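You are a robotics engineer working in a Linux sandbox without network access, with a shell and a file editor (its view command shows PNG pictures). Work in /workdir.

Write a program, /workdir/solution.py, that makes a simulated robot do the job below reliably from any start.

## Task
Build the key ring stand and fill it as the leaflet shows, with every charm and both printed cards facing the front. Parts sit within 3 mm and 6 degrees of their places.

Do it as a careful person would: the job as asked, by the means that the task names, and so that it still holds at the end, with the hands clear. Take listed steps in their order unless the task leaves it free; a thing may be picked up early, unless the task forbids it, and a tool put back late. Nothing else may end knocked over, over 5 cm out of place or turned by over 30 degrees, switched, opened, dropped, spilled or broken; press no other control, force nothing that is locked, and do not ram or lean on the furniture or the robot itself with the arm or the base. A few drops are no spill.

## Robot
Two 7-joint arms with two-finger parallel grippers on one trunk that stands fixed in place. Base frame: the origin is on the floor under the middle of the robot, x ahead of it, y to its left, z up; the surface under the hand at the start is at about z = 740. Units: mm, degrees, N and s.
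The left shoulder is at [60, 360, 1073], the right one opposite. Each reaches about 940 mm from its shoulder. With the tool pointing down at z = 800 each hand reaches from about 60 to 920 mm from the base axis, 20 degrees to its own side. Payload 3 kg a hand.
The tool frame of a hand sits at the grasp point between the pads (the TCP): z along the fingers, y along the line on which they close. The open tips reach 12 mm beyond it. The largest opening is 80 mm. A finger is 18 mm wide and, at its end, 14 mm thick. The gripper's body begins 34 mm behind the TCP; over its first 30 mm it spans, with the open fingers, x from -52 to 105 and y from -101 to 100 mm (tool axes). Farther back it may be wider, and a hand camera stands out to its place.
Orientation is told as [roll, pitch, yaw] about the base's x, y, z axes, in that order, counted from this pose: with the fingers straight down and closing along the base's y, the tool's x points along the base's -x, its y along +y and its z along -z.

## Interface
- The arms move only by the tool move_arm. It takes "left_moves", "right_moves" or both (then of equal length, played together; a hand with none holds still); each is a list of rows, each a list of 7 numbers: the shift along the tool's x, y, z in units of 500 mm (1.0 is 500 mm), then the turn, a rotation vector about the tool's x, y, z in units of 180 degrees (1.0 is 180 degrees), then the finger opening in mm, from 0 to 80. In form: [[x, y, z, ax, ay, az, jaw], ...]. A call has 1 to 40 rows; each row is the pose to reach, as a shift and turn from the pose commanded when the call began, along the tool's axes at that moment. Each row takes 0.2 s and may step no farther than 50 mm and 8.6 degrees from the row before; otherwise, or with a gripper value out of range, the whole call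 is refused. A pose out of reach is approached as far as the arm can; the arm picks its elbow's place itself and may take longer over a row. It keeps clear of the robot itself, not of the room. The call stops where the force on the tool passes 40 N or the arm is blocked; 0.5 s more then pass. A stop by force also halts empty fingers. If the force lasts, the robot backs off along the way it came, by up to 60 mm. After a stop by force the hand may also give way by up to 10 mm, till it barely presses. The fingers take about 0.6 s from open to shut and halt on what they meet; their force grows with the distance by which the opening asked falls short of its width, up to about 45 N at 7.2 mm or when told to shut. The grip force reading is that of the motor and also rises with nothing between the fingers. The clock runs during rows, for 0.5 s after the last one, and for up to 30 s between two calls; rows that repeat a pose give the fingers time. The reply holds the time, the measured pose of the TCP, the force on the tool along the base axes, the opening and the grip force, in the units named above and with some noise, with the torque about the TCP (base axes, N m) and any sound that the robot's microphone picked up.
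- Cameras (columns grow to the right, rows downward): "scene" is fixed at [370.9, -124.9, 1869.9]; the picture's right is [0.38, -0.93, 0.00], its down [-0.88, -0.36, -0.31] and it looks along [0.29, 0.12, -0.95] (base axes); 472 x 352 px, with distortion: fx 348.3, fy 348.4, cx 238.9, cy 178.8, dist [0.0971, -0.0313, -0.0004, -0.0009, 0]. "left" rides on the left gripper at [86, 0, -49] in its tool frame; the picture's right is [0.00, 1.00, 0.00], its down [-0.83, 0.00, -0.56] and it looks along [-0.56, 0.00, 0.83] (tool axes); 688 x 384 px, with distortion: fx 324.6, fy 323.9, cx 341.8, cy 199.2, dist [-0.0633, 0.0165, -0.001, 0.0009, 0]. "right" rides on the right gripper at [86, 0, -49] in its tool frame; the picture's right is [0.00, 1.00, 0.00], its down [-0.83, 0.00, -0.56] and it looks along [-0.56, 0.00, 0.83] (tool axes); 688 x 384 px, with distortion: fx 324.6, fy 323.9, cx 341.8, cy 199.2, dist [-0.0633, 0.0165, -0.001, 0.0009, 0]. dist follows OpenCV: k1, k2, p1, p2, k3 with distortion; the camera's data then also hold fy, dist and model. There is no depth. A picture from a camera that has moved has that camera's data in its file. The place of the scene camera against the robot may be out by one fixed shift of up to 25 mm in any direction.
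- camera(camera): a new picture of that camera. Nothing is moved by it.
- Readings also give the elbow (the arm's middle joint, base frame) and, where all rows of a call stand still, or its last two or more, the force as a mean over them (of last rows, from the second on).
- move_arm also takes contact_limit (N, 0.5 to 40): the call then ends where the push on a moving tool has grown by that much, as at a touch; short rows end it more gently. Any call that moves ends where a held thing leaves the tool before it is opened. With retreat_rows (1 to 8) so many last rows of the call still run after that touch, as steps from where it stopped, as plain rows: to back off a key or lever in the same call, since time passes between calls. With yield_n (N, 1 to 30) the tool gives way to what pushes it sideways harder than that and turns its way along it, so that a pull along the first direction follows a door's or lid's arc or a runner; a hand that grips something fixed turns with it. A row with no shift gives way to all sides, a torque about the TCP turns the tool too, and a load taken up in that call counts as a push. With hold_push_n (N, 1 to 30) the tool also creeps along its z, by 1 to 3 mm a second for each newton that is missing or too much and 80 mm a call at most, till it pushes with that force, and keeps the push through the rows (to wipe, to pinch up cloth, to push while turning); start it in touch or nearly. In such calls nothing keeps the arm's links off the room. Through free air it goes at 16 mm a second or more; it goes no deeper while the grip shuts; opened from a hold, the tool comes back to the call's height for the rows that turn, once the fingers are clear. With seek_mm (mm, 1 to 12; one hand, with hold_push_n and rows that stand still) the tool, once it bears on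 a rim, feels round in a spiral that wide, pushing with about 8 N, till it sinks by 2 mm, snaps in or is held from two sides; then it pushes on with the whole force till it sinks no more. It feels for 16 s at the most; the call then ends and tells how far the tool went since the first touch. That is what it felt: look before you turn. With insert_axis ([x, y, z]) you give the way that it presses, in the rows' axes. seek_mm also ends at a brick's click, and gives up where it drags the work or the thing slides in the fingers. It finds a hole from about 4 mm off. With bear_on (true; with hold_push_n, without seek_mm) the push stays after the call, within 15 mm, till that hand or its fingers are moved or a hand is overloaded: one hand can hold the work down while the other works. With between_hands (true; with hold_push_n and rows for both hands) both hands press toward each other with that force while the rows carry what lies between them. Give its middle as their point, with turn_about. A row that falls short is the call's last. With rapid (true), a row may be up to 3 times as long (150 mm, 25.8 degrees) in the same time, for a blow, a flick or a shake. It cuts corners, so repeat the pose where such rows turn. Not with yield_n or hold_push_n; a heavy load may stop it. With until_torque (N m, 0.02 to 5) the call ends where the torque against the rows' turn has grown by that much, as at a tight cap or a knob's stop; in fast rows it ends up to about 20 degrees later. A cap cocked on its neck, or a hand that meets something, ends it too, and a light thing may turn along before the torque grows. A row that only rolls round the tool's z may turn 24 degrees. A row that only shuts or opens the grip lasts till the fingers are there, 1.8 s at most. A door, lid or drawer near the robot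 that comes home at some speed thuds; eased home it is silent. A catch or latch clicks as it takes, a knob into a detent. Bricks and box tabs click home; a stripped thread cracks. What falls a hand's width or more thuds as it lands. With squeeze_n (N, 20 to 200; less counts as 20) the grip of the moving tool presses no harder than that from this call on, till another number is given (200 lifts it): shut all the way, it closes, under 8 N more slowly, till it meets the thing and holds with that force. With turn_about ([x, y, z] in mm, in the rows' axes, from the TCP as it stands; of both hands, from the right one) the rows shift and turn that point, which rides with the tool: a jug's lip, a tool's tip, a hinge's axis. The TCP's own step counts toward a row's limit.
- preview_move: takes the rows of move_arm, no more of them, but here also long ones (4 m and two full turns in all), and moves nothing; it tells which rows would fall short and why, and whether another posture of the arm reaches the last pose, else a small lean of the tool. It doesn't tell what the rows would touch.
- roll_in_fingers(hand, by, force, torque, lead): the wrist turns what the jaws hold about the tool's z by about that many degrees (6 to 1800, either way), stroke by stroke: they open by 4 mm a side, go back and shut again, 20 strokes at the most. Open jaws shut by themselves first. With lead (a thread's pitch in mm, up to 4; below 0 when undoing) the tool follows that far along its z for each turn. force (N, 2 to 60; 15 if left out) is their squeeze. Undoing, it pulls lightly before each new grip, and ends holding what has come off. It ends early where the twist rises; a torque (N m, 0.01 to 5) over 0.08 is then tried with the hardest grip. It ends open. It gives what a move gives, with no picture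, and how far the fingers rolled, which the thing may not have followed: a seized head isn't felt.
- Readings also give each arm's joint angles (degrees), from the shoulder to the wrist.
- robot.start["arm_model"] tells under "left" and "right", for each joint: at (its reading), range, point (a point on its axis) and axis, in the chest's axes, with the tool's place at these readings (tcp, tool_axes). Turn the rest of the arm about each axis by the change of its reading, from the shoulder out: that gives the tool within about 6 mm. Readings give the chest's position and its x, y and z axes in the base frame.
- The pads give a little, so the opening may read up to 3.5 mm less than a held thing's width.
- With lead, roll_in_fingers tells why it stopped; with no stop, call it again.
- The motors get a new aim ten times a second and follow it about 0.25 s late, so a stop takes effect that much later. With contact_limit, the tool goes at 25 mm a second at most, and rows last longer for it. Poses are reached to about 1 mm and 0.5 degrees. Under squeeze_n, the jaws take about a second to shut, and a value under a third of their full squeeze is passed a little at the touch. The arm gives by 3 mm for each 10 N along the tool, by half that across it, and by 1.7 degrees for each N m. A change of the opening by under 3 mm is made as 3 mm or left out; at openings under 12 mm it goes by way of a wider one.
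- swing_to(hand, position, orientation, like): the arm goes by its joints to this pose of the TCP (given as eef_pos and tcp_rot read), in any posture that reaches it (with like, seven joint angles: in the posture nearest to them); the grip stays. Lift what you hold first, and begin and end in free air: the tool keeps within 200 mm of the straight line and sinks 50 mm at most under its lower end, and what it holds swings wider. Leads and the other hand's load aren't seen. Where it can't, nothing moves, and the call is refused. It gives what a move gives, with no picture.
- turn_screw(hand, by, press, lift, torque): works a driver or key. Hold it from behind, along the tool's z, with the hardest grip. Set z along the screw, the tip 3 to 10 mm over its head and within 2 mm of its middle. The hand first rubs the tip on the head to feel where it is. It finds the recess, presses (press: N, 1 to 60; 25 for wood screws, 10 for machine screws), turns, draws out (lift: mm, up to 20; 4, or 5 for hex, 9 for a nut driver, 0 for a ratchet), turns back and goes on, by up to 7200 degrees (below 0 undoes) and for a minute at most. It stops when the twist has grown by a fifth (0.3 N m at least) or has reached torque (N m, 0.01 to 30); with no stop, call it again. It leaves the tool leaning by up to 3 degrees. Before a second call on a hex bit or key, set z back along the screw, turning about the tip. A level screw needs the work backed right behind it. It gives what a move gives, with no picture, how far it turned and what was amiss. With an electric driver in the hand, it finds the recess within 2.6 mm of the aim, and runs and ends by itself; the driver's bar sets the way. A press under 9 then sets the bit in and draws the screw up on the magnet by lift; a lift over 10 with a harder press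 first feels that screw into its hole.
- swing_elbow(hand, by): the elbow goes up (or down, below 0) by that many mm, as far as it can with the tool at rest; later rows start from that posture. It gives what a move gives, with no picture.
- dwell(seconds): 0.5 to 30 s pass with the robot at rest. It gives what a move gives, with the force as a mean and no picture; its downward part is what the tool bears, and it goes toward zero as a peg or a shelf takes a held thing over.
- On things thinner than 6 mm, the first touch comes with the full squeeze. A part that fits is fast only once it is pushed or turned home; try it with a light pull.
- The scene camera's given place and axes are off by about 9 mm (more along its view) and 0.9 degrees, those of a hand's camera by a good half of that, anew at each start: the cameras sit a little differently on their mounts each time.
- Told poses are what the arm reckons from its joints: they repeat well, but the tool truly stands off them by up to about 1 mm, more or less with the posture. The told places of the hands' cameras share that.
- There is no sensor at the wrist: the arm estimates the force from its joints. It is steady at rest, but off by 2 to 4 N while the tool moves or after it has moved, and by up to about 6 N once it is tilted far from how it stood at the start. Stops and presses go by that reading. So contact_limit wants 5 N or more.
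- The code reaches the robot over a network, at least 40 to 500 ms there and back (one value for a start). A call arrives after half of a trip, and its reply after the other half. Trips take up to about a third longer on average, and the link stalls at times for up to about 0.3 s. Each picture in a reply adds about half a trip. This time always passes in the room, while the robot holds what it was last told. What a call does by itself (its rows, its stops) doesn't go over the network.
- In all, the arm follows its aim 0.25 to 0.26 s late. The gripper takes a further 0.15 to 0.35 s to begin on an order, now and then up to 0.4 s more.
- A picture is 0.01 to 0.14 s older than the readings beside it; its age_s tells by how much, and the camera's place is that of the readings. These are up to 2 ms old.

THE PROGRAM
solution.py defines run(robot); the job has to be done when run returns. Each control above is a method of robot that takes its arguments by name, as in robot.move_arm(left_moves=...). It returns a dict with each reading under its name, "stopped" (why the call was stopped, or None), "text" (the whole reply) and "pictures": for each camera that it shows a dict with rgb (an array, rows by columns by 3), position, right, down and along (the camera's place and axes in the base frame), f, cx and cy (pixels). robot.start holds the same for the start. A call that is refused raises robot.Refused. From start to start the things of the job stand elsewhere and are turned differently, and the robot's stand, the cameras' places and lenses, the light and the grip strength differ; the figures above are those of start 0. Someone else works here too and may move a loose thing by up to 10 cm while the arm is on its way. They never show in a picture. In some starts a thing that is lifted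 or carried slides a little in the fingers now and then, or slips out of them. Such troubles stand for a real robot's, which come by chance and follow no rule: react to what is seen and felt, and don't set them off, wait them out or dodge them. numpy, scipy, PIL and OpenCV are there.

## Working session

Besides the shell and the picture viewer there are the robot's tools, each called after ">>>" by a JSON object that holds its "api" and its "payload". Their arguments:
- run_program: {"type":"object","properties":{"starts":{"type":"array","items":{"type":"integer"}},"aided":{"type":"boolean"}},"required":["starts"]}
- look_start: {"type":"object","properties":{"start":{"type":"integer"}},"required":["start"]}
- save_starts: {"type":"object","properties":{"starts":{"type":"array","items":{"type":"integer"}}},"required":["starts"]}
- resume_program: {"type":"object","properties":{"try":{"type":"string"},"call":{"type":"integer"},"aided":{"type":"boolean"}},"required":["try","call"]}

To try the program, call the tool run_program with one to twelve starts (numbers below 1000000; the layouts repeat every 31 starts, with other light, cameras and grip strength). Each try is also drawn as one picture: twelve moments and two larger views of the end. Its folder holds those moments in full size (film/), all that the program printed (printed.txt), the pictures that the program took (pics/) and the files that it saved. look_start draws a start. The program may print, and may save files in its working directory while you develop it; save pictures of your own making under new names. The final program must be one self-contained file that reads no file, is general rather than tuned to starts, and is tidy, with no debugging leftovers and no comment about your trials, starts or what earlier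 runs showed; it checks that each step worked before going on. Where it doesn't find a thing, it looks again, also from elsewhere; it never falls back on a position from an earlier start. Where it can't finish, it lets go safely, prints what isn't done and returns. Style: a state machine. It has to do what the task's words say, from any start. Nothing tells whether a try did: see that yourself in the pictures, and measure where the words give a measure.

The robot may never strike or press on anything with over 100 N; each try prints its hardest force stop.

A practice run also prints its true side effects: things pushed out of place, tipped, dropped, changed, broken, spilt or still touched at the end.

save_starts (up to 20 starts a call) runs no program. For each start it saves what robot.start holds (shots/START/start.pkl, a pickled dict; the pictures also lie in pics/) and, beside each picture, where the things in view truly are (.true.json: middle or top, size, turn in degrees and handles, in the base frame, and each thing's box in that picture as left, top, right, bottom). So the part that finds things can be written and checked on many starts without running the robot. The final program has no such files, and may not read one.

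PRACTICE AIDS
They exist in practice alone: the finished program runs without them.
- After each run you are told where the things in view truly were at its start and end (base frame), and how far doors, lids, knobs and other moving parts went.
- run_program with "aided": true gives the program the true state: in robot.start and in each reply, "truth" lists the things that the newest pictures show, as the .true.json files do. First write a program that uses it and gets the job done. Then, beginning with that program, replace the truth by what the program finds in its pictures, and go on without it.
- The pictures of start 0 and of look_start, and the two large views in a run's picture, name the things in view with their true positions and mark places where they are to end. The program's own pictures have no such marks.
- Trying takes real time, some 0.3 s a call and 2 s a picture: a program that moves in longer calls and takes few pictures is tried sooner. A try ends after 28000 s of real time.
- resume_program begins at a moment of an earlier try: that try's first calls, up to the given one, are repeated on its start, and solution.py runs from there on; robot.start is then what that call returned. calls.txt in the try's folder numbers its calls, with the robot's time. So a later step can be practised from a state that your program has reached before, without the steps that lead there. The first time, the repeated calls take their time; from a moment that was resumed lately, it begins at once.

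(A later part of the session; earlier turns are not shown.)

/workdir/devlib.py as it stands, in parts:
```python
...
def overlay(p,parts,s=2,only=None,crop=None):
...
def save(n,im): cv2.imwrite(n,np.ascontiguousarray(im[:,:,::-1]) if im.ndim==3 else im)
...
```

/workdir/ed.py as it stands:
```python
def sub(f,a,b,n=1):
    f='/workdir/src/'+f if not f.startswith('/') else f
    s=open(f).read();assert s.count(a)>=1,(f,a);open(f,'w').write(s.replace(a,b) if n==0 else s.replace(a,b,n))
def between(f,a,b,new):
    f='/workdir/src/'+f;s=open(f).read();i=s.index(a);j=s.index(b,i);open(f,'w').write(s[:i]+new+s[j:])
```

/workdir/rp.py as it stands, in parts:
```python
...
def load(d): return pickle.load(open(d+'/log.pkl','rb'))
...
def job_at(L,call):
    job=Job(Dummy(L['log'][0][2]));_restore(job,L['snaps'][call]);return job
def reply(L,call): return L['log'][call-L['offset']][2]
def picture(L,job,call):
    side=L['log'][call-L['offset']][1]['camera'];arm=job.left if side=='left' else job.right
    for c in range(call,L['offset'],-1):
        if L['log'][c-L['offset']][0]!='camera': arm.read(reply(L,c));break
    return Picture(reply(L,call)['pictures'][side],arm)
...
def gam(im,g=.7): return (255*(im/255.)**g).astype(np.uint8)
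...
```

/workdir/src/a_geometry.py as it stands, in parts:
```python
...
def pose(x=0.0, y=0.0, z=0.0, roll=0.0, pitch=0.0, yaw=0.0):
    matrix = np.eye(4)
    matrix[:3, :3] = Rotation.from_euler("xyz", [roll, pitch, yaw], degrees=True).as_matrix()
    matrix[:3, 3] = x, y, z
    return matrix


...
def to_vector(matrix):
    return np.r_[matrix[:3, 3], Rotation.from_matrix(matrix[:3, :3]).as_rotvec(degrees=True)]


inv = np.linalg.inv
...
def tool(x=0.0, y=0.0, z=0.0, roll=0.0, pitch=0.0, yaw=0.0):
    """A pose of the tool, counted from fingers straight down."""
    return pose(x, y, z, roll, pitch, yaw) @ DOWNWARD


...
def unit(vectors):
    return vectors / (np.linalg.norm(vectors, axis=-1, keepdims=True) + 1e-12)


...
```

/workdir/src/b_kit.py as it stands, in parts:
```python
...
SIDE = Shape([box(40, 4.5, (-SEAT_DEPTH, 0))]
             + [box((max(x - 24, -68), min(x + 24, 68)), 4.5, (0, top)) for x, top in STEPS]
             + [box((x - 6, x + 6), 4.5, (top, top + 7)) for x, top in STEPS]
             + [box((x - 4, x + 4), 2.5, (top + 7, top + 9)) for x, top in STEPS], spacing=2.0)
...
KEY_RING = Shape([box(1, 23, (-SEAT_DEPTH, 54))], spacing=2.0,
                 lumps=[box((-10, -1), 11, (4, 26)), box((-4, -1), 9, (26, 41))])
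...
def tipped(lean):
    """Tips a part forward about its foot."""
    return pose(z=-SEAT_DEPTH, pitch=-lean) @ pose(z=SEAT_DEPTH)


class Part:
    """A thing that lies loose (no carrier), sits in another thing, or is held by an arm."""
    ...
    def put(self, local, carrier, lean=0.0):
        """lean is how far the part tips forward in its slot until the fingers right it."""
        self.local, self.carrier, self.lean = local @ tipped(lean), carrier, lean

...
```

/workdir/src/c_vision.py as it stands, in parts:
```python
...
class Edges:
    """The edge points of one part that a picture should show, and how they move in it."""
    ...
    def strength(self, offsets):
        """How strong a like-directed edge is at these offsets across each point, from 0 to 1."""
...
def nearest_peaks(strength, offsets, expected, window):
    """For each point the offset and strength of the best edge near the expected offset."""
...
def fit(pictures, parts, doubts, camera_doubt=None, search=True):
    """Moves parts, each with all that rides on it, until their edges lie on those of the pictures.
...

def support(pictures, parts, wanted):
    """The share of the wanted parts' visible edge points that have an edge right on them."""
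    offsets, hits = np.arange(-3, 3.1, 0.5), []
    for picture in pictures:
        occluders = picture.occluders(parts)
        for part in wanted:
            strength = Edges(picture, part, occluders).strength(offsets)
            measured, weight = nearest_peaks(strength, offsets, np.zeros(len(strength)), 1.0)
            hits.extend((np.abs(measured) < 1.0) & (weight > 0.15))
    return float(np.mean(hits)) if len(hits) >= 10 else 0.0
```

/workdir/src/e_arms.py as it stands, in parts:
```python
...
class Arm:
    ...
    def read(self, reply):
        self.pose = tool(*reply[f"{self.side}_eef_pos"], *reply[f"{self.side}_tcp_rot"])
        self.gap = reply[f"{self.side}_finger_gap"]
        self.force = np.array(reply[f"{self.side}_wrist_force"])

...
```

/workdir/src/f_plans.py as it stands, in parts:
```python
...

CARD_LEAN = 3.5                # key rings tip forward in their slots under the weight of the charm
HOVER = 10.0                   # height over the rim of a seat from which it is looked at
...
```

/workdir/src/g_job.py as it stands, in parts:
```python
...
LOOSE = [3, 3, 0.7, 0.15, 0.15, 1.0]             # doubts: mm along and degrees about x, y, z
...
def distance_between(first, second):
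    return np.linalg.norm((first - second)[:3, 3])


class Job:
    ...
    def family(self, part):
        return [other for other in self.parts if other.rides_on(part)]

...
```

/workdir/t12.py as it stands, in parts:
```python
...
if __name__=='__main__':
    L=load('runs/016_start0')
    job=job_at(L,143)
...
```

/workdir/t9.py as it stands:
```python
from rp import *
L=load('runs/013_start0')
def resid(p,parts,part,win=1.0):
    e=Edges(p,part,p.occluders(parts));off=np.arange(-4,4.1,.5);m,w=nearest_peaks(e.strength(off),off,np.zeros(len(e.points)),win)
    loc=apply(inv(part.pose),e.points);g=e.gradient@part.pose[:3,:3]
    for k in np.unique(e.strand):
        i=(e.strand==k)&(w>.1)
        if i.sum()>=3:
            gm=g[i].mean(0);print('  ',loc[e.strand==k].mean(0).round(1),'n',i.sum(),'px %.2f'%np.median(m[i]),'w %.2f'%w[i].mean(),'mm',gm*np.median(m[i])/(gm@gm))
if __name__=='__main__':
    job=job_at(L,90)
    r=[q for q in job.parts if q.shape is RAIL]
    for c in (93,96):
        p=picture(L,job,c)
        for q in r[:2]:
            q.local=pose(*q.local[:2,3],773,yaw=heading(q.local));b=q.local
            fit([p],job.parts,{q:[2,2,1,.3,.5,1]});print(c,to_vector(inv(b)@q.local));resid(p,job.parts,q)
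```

View /workdir/runs/017_start0/film.png

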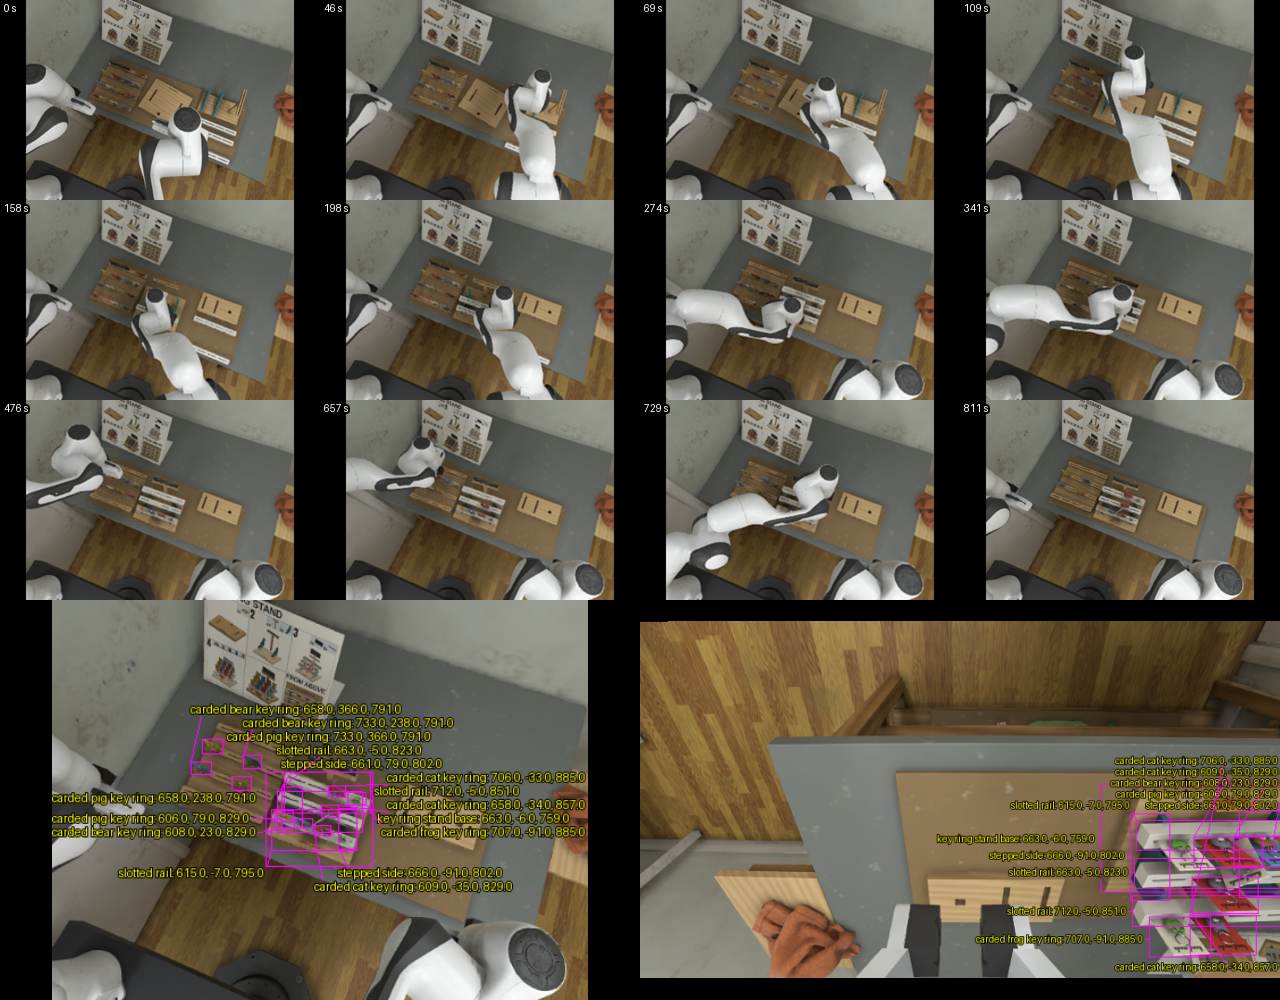

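```bash
cd /workdir && cat > t11.py <<'EOF'
from t9 import *
L=load('runs/017_start0')
job=job_at(L,461)
card=[q for q in job.parts if q.name=='white' and q.root is job.rack][0]
card.put(inv(tool(0,-11,54,yaw=-90)),job.left.grasp)
ims=[]
for c in (470,494):
    p=picture(L,job,c);fit([p],job.parts,{job.base:LOOSE})
    print([(q.name,round(support([p],job.parts,[q]),2)) for q in job.family(job.base)+[card]])
    ims.append(gam(overlay(p,job.parts,s=2)))
save('v/a.png',np.vstack(ims))
EOF
python t11.py; ls runs/017_start0/film; tail -5 runs/017_start0/calls.txt
```

```text
[('base', 0.82), ('side', 0.0), ('side', 0.87), ('post', 0.0), ('sign', 0.0), ('price card', 0.81), ('blue', 0.0), ('white', 0.32), ('yellow', 0.0), ('red', 0.37), ('red', 0.26), ('white', 0.4), ('red', 0.39), ('rail', 0.11), ('rail', 0.68), ('rail', 0.85), ('white', 0.77)]
[('base', 0.85), ('side', 0.0), ('side', 0.66), ('post', 0.0), ('sign', 0.0), ('price card', 0.58), ('blue', 0.0), ('white', 0.36), ('yellow', 0.0), ('red', 0.16), ('red', 0.67), ('white', 0.42), ('red', 0.59), ('rail', 0.78), ('rail', 0.67), ('rail', 0.6), ('white', 0.44)]
00_0s.png
01_46s.png
02_69s.png
03_109s.png
04_158s.png
05_198s.png
06_274s.png
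07_341s.png
08_476s.png
09_657s.png
10_729s.png
11_811s.png
493 802.7 s dwell
494 802.9 s camera
495 807.5 s move_arm
496 810.4 s move_arm
497 811.3 s move_arm
```

View /workdir/v/a.png

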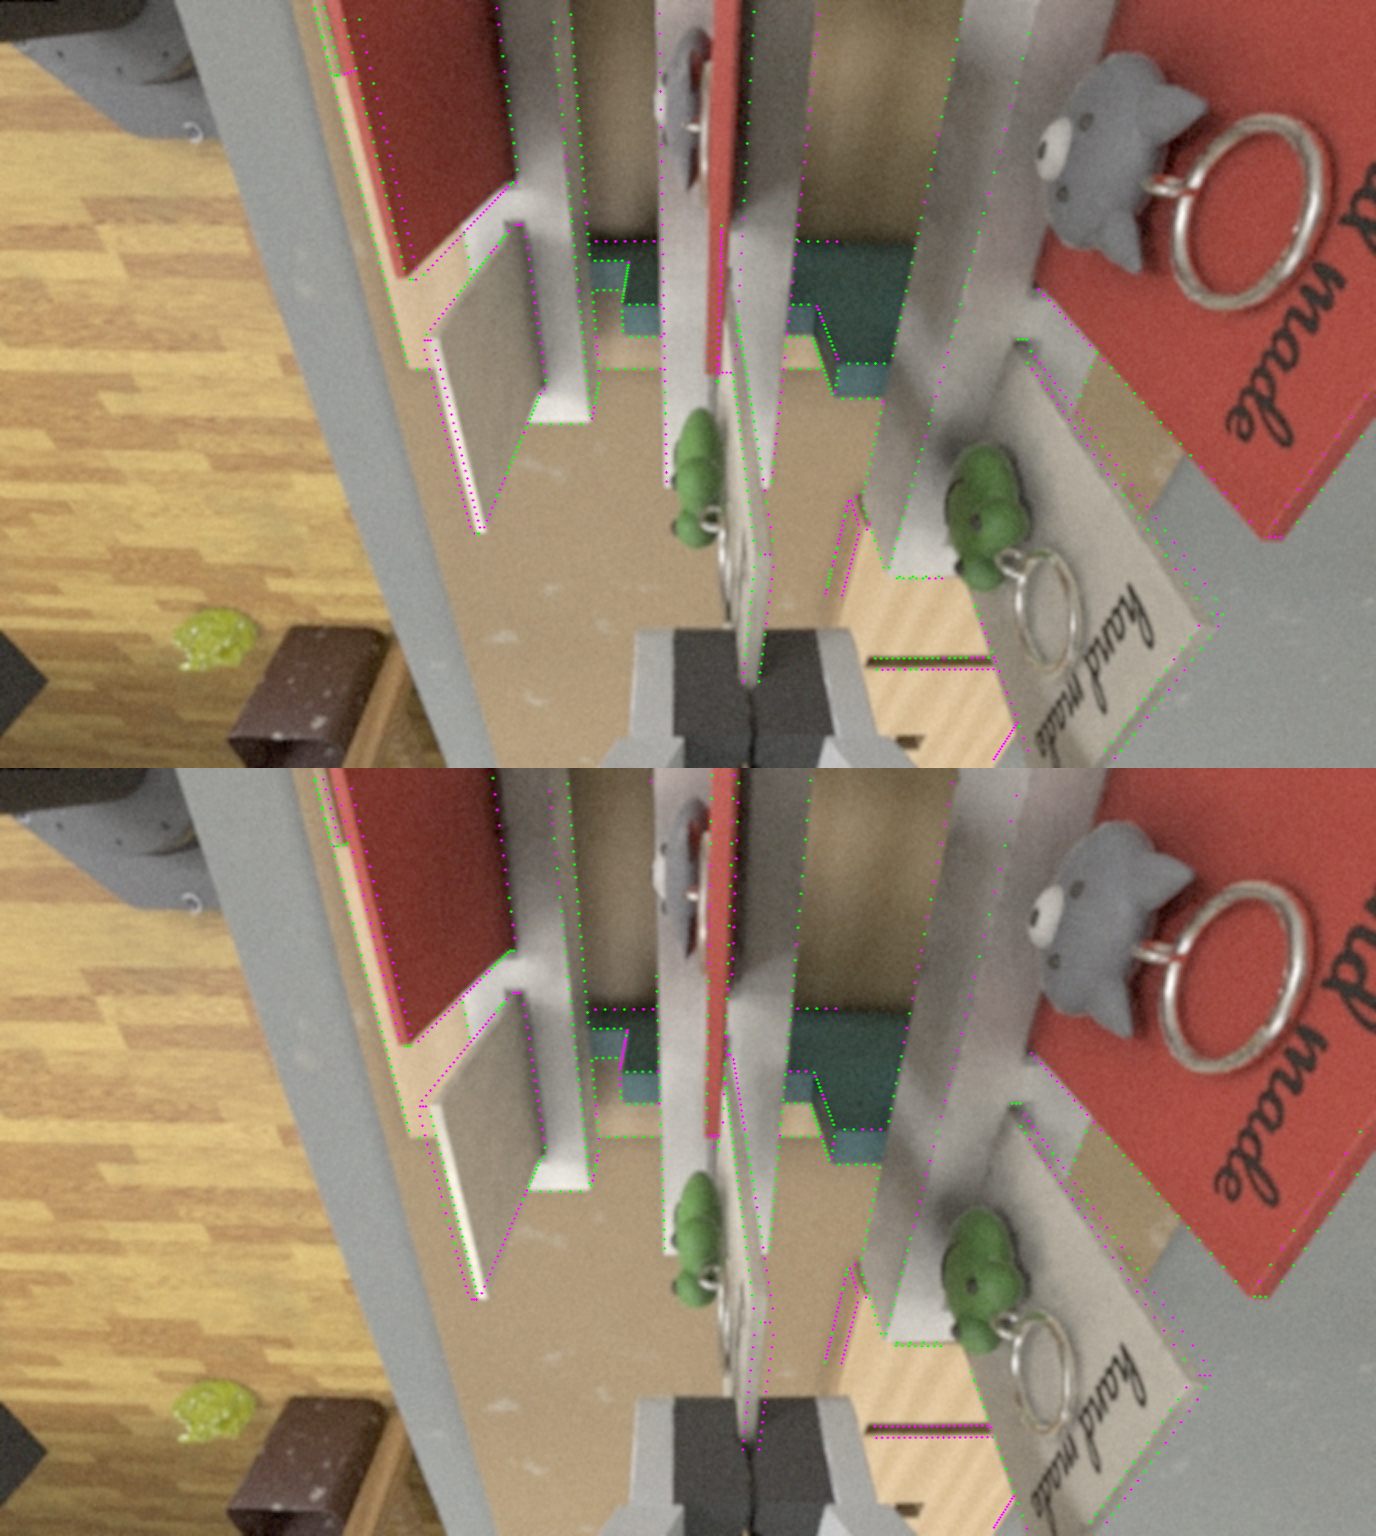

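```bash
cd /workdir && python - <<'EOF'
import cv2,pickle
im=cv2.imread('runs/017_start0/film/11_811s.png');print(im.shape)
a=cv2.resize(im[120:280,130:330],None,fx=5,fy=5,interpolation=cv2.INTER_CUBIC);cv2.imwrite('v/a.png',a)
L=pickle.load(open('runs/017_start0/log.pkl','rb'))
for n,k,r in L['log'][-3:-1]: print([l for l in r['text'].split('\n') if not any(w in l for w in ('right','chest','elbow','joint'))])
import numpy as np
print(np.round(np.array(L['log'][-3][1]['left_moves'])*[500,500,500,180,180,180,1],1))
EOF
```

```text
(400, 640, 3)
['time: 807.5', 'left_eef_pos: [615.7, -6.2, 1030.5]', 'left_tcp_rot: [-0.1, 0.1, -1.7]', 'left_wrist_force: [0.7, -0.5, 1.3]', 'left_moment: [0.1, -0.09, -0.13]', 'left_finger_gap: 0.0', 'left_grasp_force: 34.9', 'stopped in row 17 (left hand): the held thing left the tool; the commanded pose is now the measured one']
['time: 810.4', 'left_eef_pos: [439.0, 380.4, 1060.0]', 'left_tcp_rot: [-0.1, 0.2, -0.1]', 'left_wrist_force: [-0.2, -0.3, -0.5]', 'left_moment: [0.11, -0.09, 0.03]', 'left_finger_gap: 0.0', 'left_grasp_force: 34.4']
[[-0.000e+00  1.000e-01 -1.950e+01  0.000e+00  0.000e+00 -0.000e+00
   0.000e+00]
 [-1.000e-01  3.000e-01 -5.860e+01  0.000e+00  0.000e+00 -0.000e+00
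   0.000e+00]
 [-1.000e-01  5.000e-01 -9.760e+01  0.000e+00  0.000e+00 -0.000e+00
   0.000e+00]
 [-1.000e-01  6.000e-01 -1.171e+02  0.000e+00  0.000e+00 -0.000e+00
   0.000e+00]
 [ 3.900e+00 -1.400e+00 -1.171e+02  0.000e+00  0.000e+00 -3.700e+00
   0.000e+00]
 [ 1.200e+01 -5.500e+00 -1.172e+02  0.000e+00  0.000e+00 -1.100e+01
   0.000e+00]
 [ 2.000e+01 -9.600e+00 -1.172e+02  1.000e-01  0.000e+00 -1.840e+01
   0.000e+00]
 [ 2.810e+01 -1.370e+01 -1.172e+02  1.000e-01  0.000e+00 -2.570e+01
   0.000e+00]
 [ 3.610e+01 -1.790e+01 -1.173e+02  1.000e-01  1.000e-01 -3.310e+01
   0.000e+00]
 [ 4.410e+01 -2.200e+01 -1.173e+02  1.000e-01  1.000e-01 -4.050e+01
   0.000e+00]
 [ 5.220e+01 -2.610e+01 -1.173e+02  1.000e-01  1.000e-01 -4.780e+01
   0.000e+00]
 [ 6.020e+01 -3.020e+01 -1.173e+02  2.000e-01  1.000e-01 -5.520e+01
   0.000e+00]
 [ 6.830e+01 -3.430e+01 -1.174e+02  2.000e-01  2.000e-01 -6.250e+01
   0.000e+00]
 [ 7.630e+01 -3.840e+01 -1.174e+02  2.000e-01  2.000e-01 -6.990e+01
   0.000e+00]
 [ 8.440e+01 -4.250e+01 -1.174e+02  2.000e-01  2.000e-01 -7.720e+01
   0.000e+00]
 [ 9.240e+01 -4.660e+01 -1.175e+02  2.000e-01  3.000e-01 -8.460e+01
   0.000e+00]
 [ 9.640e+01 -4.870e+01 -1.175e+02  2.000e-01  3.000e-01 -8.830e+01
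   0.000e+00]]
```

View /workdir/v/a.png

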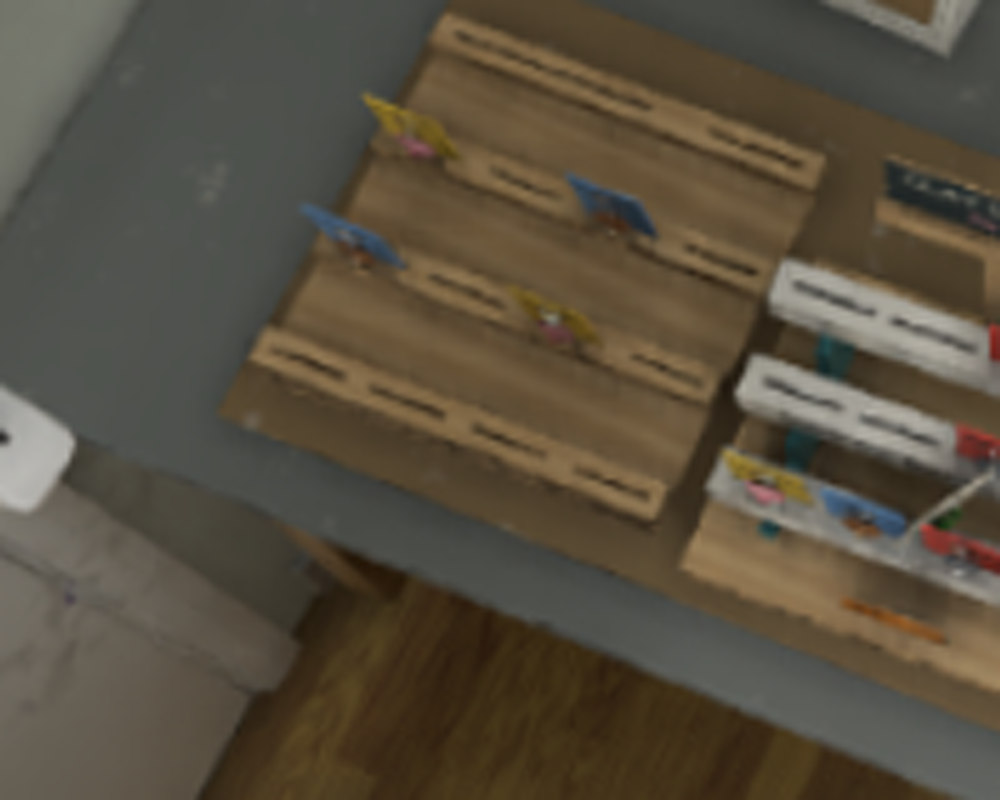

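```bash
cd /workdir && cat > t11.py <<'EOF'
from t9 import *
L=load('runs/017_start0')
job=job_at(L,461)
card=[q for q in job.parts if q.name=='white' and q.root is job.rack][0]
card.put(inv(tool(0,-11,54,yaw=-90)),job.left.grasp)
ims=[]
for c in range(470,495,3):
    p=picture(L,job,c);job.left.grasp.local=np.eye(4)
    fit([p],[card],{job.left.grasp:[2,.3,2,.15,2,.15]},search=False);fit([p],[card],{job.left.grasp:[2,.3,2,.15,2,.15]},search=False)
    print(c,reply(L,c-1)['time'],to_vector(job.left.grasp.local),support([p],[card],[card]),p.gap)
    ims.append(gam(overlay(p,[Part('',SIDE,pose(z=1e5))],s=5,crop=(335,150,395,384))))
save('v/a.png',np.hstack(ims[::2]))
EOF
python t11.py
```

```text
470 751.0 [-1.91  0.24  1.53 -0.15 -0.71  0.04] 0.81 1.0
473 757.1 [-0.4  -0.09  0.4  -0.06 -0.28 -0.03] 0.7745098039215687 1.0
476 763.8 [-1.55  0.15  1.28 -0.05 -0.24  0.04] 0.73 1.0
479 769.8 [-0.12 -0.21  2.34 -0.09 -1.72 -0.01] 0.7 1.0
482 776.6 [-0.48  0.09  3.03 -0.06 -2.42  0.03] 0.7474747474747475 1.0
485 783.6 [ 0.26 -0.19  2.47 -0.07 -2.21 -0.02] 0.7575757575757576 1.0
488 790.1 [-0.47  0.07  3.2  -0.08 -2.18  0.02] 0.7474747474747475 1.0
491 796.1 [-0.22 -0.19  2.45 -0.09 -1.72 -0.01] 0.72 1.0
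494 802.7 [-0.85  0.15  3.04 -0.12 -2.78  0.02] 0.8125 1.0
```

View /workdir/v/a.png

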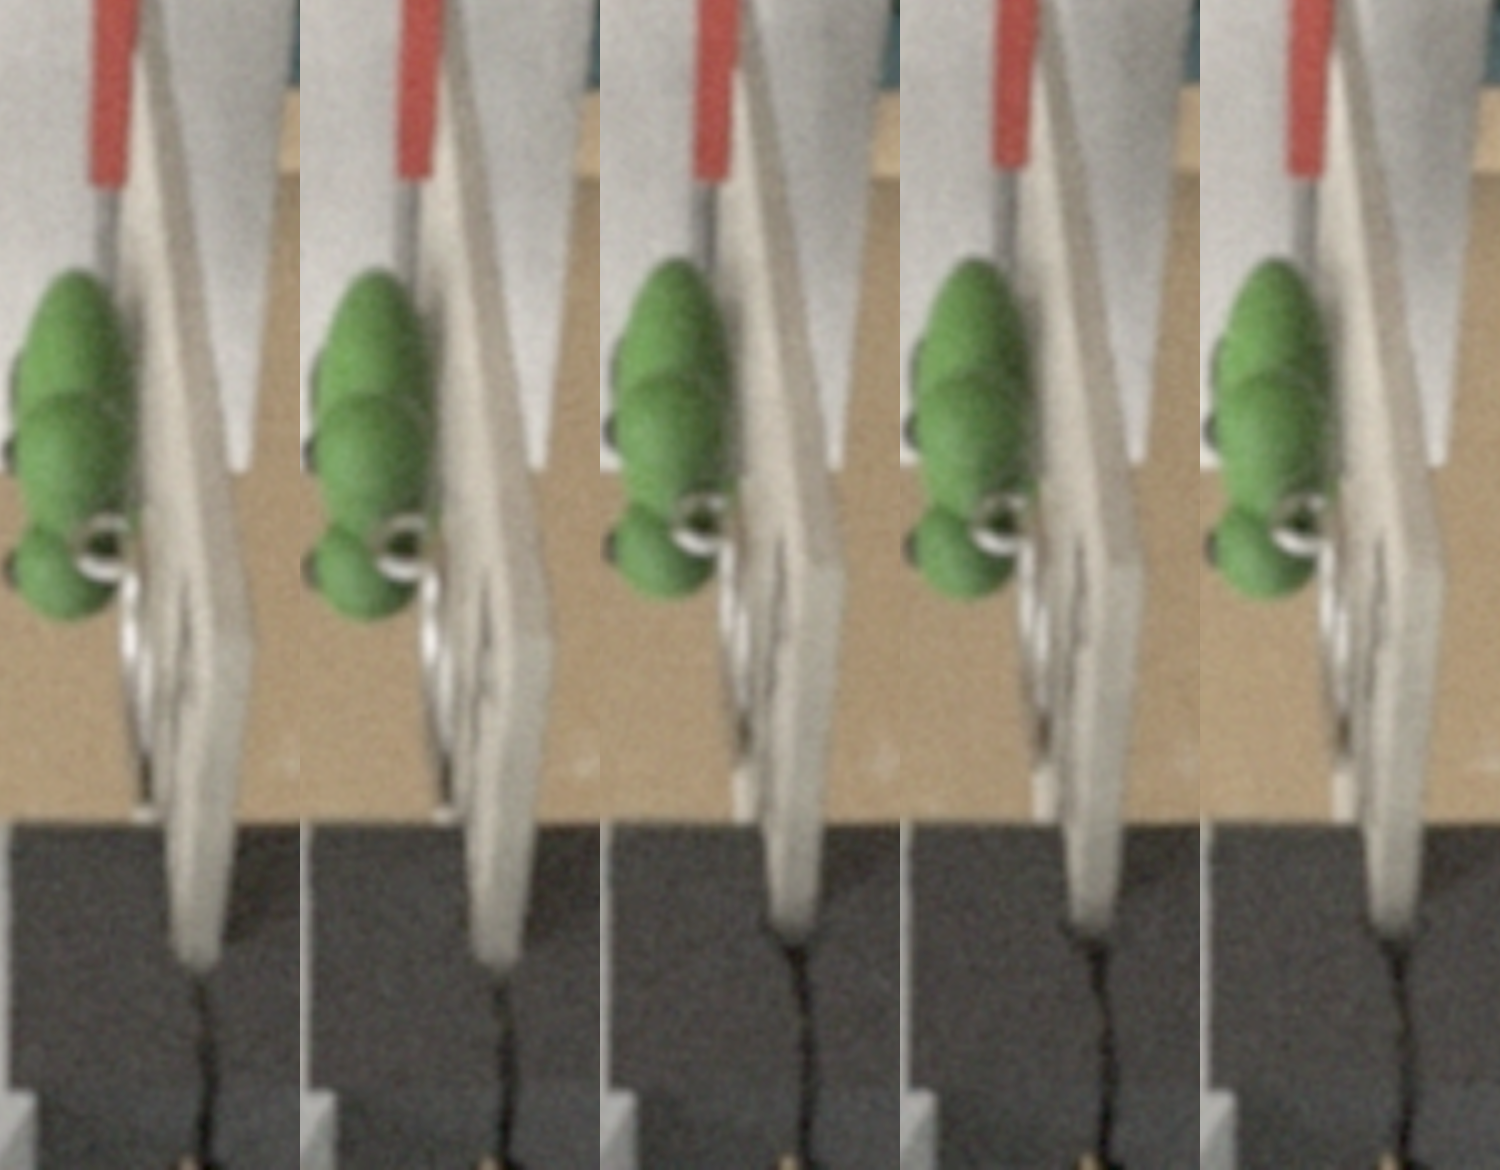

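```bash
cd /workdir && cat > t11.py <<'EOF'
from t9 import *
L=load('runs/017_start0')
job=job_at(L,461)
card=[q for q in job.parts if q.name=='white' and q.root is job.rack][0]
card.put(inv(tool(0,-11,54,yaw=-90)),job.left.grasp)
P=[picture(L,job,c) for c in (470,473,476,479)]
job.left.read(reply(L,469))
fam=job.family(job.base)
fit(P[:1],job.parts,{job.base:LOOSE})
for q in fam:
    if q.shape is KEY_RING: q.put(q.local@tipped(-q.lean),q.carrier,2.3)
nom={q:q.local for q in fam}
others=[q for q in job.parts if q is not card]
for it in range(3): fit(P,others,{job.base:LOOSE,**{q:[.5,.5,.5,.2,1.,.3] for q in fam[1:]}},search=False)
for q in fam: print(q.name,q.lean,to_vector(inv(nom[q])@q.local),round(support(P,others,[q]),2))
print(to_vector(job.base.pose))
EOF
python t11.py
```

```text
base 0.0 [ 0.06  0.21 -0.17  0.    0.03  0.  ] 0.71
side 0 [-0.11  0.16 -0.6   0.19  0.03  0.29] 0.73
side 0 [ 0.42 -0.23  0.06 -0.21 -0.37  0.07] 0.72
post 0 [-0.04  0.11 -1.12  0.12 -0.18 -0.17] 0.53
sign 0 [ 0.78  0.33 -0.   -0.02  0.37  0.02] 0.97
price card 0 [-0.33 -0.31 -0.35  0.04 -0.37  0.04] 0.8
blue 2.3 [-0.41  0.63  0.43 -0.16 -0.28  0.2 ] 0.65
white 2.3 [-0.33 -0.33  0.48 -0.13  0.27 -0.11] 0.87
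yellow 2.3 [-0.31  0.49  0.01 -0.05 -2.1  -0.2 ] 0.77
red 2.3 [-0.93 -0.16  0.79  0.07 -0.08 -0.15] 0.59
red 2.3 [ 1.54 -0.38  0.27  0.01  0.28 -0.09] 0.56
white 2.3 [ 0.02 -0.67  0.64  0.14 -1.69 -0.03] 0.8
red 2.3 [-0.17  0.57  1.38  0.01 -0.63  0.04] 0.43
rail 0 [-0.79  0.36  0.07  0.23 -0.77  0.14] 0.84
rail 0 [-0.43  0.64  0.08 -0.18  0.35  0.09] 0.78
rail 0 [-0.21 -0.38  0.28  0.14 -0.44  0.11] 0.78
[664.48  -4.21 769.94  -0.01  -0.01   1.76]
```

```bash
cd /workdir && python - <<'EOF'
from ed import *
s=open('src/c_vision.py').read()
i=s.index("def support(")
s=s[:i]+'''def support(pictures, parts, wanted, play=0.0):
    """The share of the wanted parts' visible edge points that have an edge on them, give or take play mm."""
    offsets, hits = np.arange(-7, 7.1, 0.5), []
    for picture in pictures:
        occluders = picture.occluders(parts)
        for part in wanted:
            edges = Edges(picture, part, occluders)
            window = np.hypot(1, play * np.linalg.norm(edges.gradient, axis=1))
            measured, weight = nearest_peaks(edges.strength(offsets), offsets, 0 * window, window[:, None])
            hits.extend((np.abs(measured) < window) & (weight > 0.15))
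    return float(np.mean(hits)) if len(hits) >= 10 else 0.0


'''
open('src/c_vision.py','w').write(s)
sub('f_plans.py',"CARD_LEAN = 3.5 ","CARD_LEAN = 3.2 ")
EOF
cat > t14.py <<'EOF'
from t9 import *
rng=np.random.default_rng(1)
for d in ('runs/016_start0','runs/017_start0'):
    L=load(d)
    if L['resumed']: L['log'][0]=('start',None,L['resumed']['start'])
    cams=[c+L['offset'] for c,(n,k,r) in enumerate(L['log']) if n=='camera']
    for c in L['snaps']:
        if 252<c<389 or (143<=c and '016' in d): continue
        for kind,pc in (('take',min([x for x in cams if x>c],default=None)),('check',c if c in cams and c>30 else None)):
            if pc is None: continue
            job=job_at(L,c);p=picture(L,job,pc)
            for q in job.parts:
                if q.shape is KEY_RING: q.put(q.local@tipped(-q.lean),q.carrier,CARD_LEAN)
            root=min((q for q in job.parts if q.carrier is None),key=lambda q:np.linalg.norm((q.pose-p.hand)[:2,3])) if kind=='take' else job.base
            start=root.local;out=[]
            for k in range(4):
                sh=pose() if k==0 else pose(*(unit(rng.normal(size=2))*rng.uniform(12,70)))
                root.local=sh@start;fit([p],job.parts,{root:LOOSE})
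                out.append([support([p],job.parts,job.family(root),pl) for pl in (0,.6,1.)]+[distance_between(root.local,start)])
            print(pc,kind,root.name,*(np.round(o,2) for o in out))
EOF
python t14.py
```

```text
29 take parts holder [0.84 0.91 0.95 0.22] [ 0.22  0.31  0.39 12.68] [ 0.21  0.31  0.39 29.57] [ 0.18  0.27  0.35 35.07]
47 take base [0.89 0.97 0.99 0.12] [ 0.34  0.45  0.5  44.58] [ 0.21  0.29  0.36 28.64] [ 0.5   0.6   0.69 31.25]
44 check base [0.89 0.95 0.95 0.03] [ 0.13  0.22  0.27 60.21] [ 0.19  0.27  0.31 56.74] [ 0.16  0.23  0.28 49.43]
58 take parts holder [0.87 0.89 0.93 0.16] [ 0.15  0.24  0.3  71.64] [ 0.2   0.25  0.3  44.92] [ 0.14  0.2   0.26 70.77]
55 check base [0.88 0.96 0.97 0.04] [ 0.17  0.25  0.31 40.01] [ 0.16  0.25  0.32 66.34] [ 0.45  0.55  0.63 62.23]
75 take parts holder [0.88 0.94 0.96 0.28] [ 0.15  0.22  0.29 69.12] [ 0.13  0.2   0.25 51.29] [ 0.16  0.23  0.31 63.32]
72 check base [0.88 0.91 0.92 0.02] [ 0.31  0.35  0.38 53.47] [ 0.22  0.27  0.32 37.25] [ 0.21  0.28  0.35 48.26]
92 take rail [0.98 1.   1.   0.63] [ 0.49  0.56  0.57 24.8 ] [ 0.3   0.4   0.4  67.75] [ 0.29  0.36  0.42 49.12]
89 check base [0.85 0.9  0.92 0.03] [ 0.15  0.24  0.29 41.46] [ 0.21  0.3   0.35 51.18] [ 0.23  0.47  0.5  50.48]
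112 take rail [0.94 1.   1.   0.23] [ 0.5   0.53  0.55 16.07] [ 0.05  0.05  0.16 61.33] [ 0.34  0.38  0.4  26.3 ]
109 check base [0.84 0.95 0.97 0.01] [ 0.27  0.41  0.49 29.88] [ 0.36  0.41  0.5  38.72] [ 0.2   0.3   0.38 27.73]
129 take rail [1.   1.   1.   0.54] [ 0.54  0.64  0.65 34.1 ] [ 0.11  0.15  0.17 60.58] [ 0.44  0.54  0.56 21.32]
126 check base [0.89 0.91 0.96 0.03] [ 0.24  0.3   0.38 22.8 ] [ 0.23  0.31  0.36 56.84] [ 0.24  0.35  0.47 32.23]
147 take card rack [0.73 0.88 0.89 1.91] [ 0.21  0.37  0.46 37.98] [ 0.3   0.45  0.55 60.33] [ 0.22  0.36  0.44 37.59]
164 take card rack [0.57 0.86 0.92 0.45] [ 0.27  0.44  0.54 23.37] [ 0.24  0.35  0.48 42.93] [ 0.25  0.37  0.46 64.16]
161 check base [0.77 0.85 0.9  0.26] [ 0.36  0.39  0.43 64.17] [ 0.46  0.52  0.56 14.87] [ 0.39  0.51  0.58 24.23]
181 take card rack [0.57 0.73 0.86 0.74] [ 0.38  0.49  0.61 17.97] [ 0.4   0.53  0.67 19.84] [ 0.27  0.38  0.45 29.23]
178 check base [0.76 0.92 0.95 0.09] [ 0.29  0.45  0.61 31.03] [ 0.36  0.53  0.62 31.12] [ 0.29  0.45  0.52 57.51]
198 take card rack [0.61 0.78 0.91 0.64] [ 0.38  0.49  0.6  32.78] [ 0.22  0.32  0.43 66.71] [ 0.27  0.41  0.51 44.55]
195 check base [0.77 0.87 0.92 0.08] [ 0.22  0.36  0.49 39.21] [ 0.45  0.52  0.58 57.35] [ 0.26  0.37  0.45 40.31]
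215 take card rack [0.64 0.8  0.87 0.8 ] [ 0.35  0.47  0.59 11.6 ] [ 0.32  0.45  0.56 59.2 ] [ 0.22  0.3   0.37 51.41]
212 check base [0.76 0.92 0.94 0.23] [ 0.28  0.42  0.54 10.62] [ 0.27  0.37  0.45 46.9 ] [ 0.49  0.6   0.63 47.47]
232 take card rack [0.59 0.83 0.93 0.61] [ 0.36  0.49  0.57 54.79] [ 0.29  0.4   0.49 36.64] [ 0.33  0.48  0.58 30.87]
229 check base [0.72 0.85 0.91 0.1 ] [ 0.28  0.39  0.54 40.26] [ 0.28  0.39  0.54 38.37] [ 0.26  0.37  0.51 58.64]
249 take card rack [0.5  0.83 0.94 0.94] [ 0.33  0.47  0.55 78.6 ] [ 0.26  0.46  0.59 11.5 ] [ 0.32  0.44  0.53 15.44]
246 check base [0.73 0.89 0.95 0.02] [ 0.29  0.42  0.53 27.94] [ 0.28  0.42  0.51 65.2 ] [ 0.28  0.4   0.48 51.89]
255 take card rack [0.54 0.84 0.93 0.74] [0.59 0.76 0.83 1.21] [ 0.29  0.48  0.6  11.19] [ 0.27  0.41  0.49 24.76]
252 check base [0.81 0.85 0.89 1.18] [ 0.49  0.53  0.57 46.07] [0.61 0.65 0.67 8.69] [ 0.32  0.37  0.44 26.35]
393 take base [0.77 0.86 0.89 3.81] [0.57 0.64 0.69 5.65] [ 0.26  0.34  0.43 47.01] [0.76 0.85 0.9  3.78]
389 check base [0.64 0.78 0.9  0.06] [ 0.29  0.42  0.52 18.61] [ 0.27  0.39  0.49 26.83] [ 0.22  0.32  0.41 37.98]
411 take card rack [0.68 0.91 0.96 0.69] [ 0.24  0.33  0.41 65.86] [ 0.35  0.48  0.6  16.49] [ 0.22  0.34  0.42 53.73]
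407 check base [0.78 0.86 0.89 0.65] [ 0.28  0.37  0.45 56.73] [ 0.28  0.38  0.45 57.23] [0.78 0.86 0.89 0.62]
429 take base [0.73 0.86 0.91 2.95] [ 0.29  0.41  0.48 32.44] [ 0.26  0.33  0.4  56.48] [ 0.28  0.35  0.44 31.52]
425 check base [0.61 0.77 0.89 0.42] [ 0.23  0.37  0.48 39.49] [ 0.23  0.35  0.46 63.49] [0.54 0.67 0.73 2.82]
447 take card rack [0.62 0.84 0.93 0.34] [ 0.29  0.42  0.5  47.85] [ 0.52  0.72  0.82 64.06] [ 0.48  0.71  0.82 14.99]
443 check base [0.66 0.84 0.91 0.1 ] [ 0.25  0.36  0.45 15.52] [ 0.26  0.39  0.46 31.63] [ 0.23  0.32  0.4  16.67]
464 take card rack [0.54 0.84 0.96 0.79] [ 0.31  0.42  0.5  24.25] [ 0.27  0.43  0.54 25.24] [ 0.26  0.34  0.4  57.94]
461 check base [0.62 0.8  0.88 0.26] [ 0.45  0.52  0.6  58.17] [ 0.23  0.38  0.47 22.22] [ 0.19  0.31  0.41 34.32]
```

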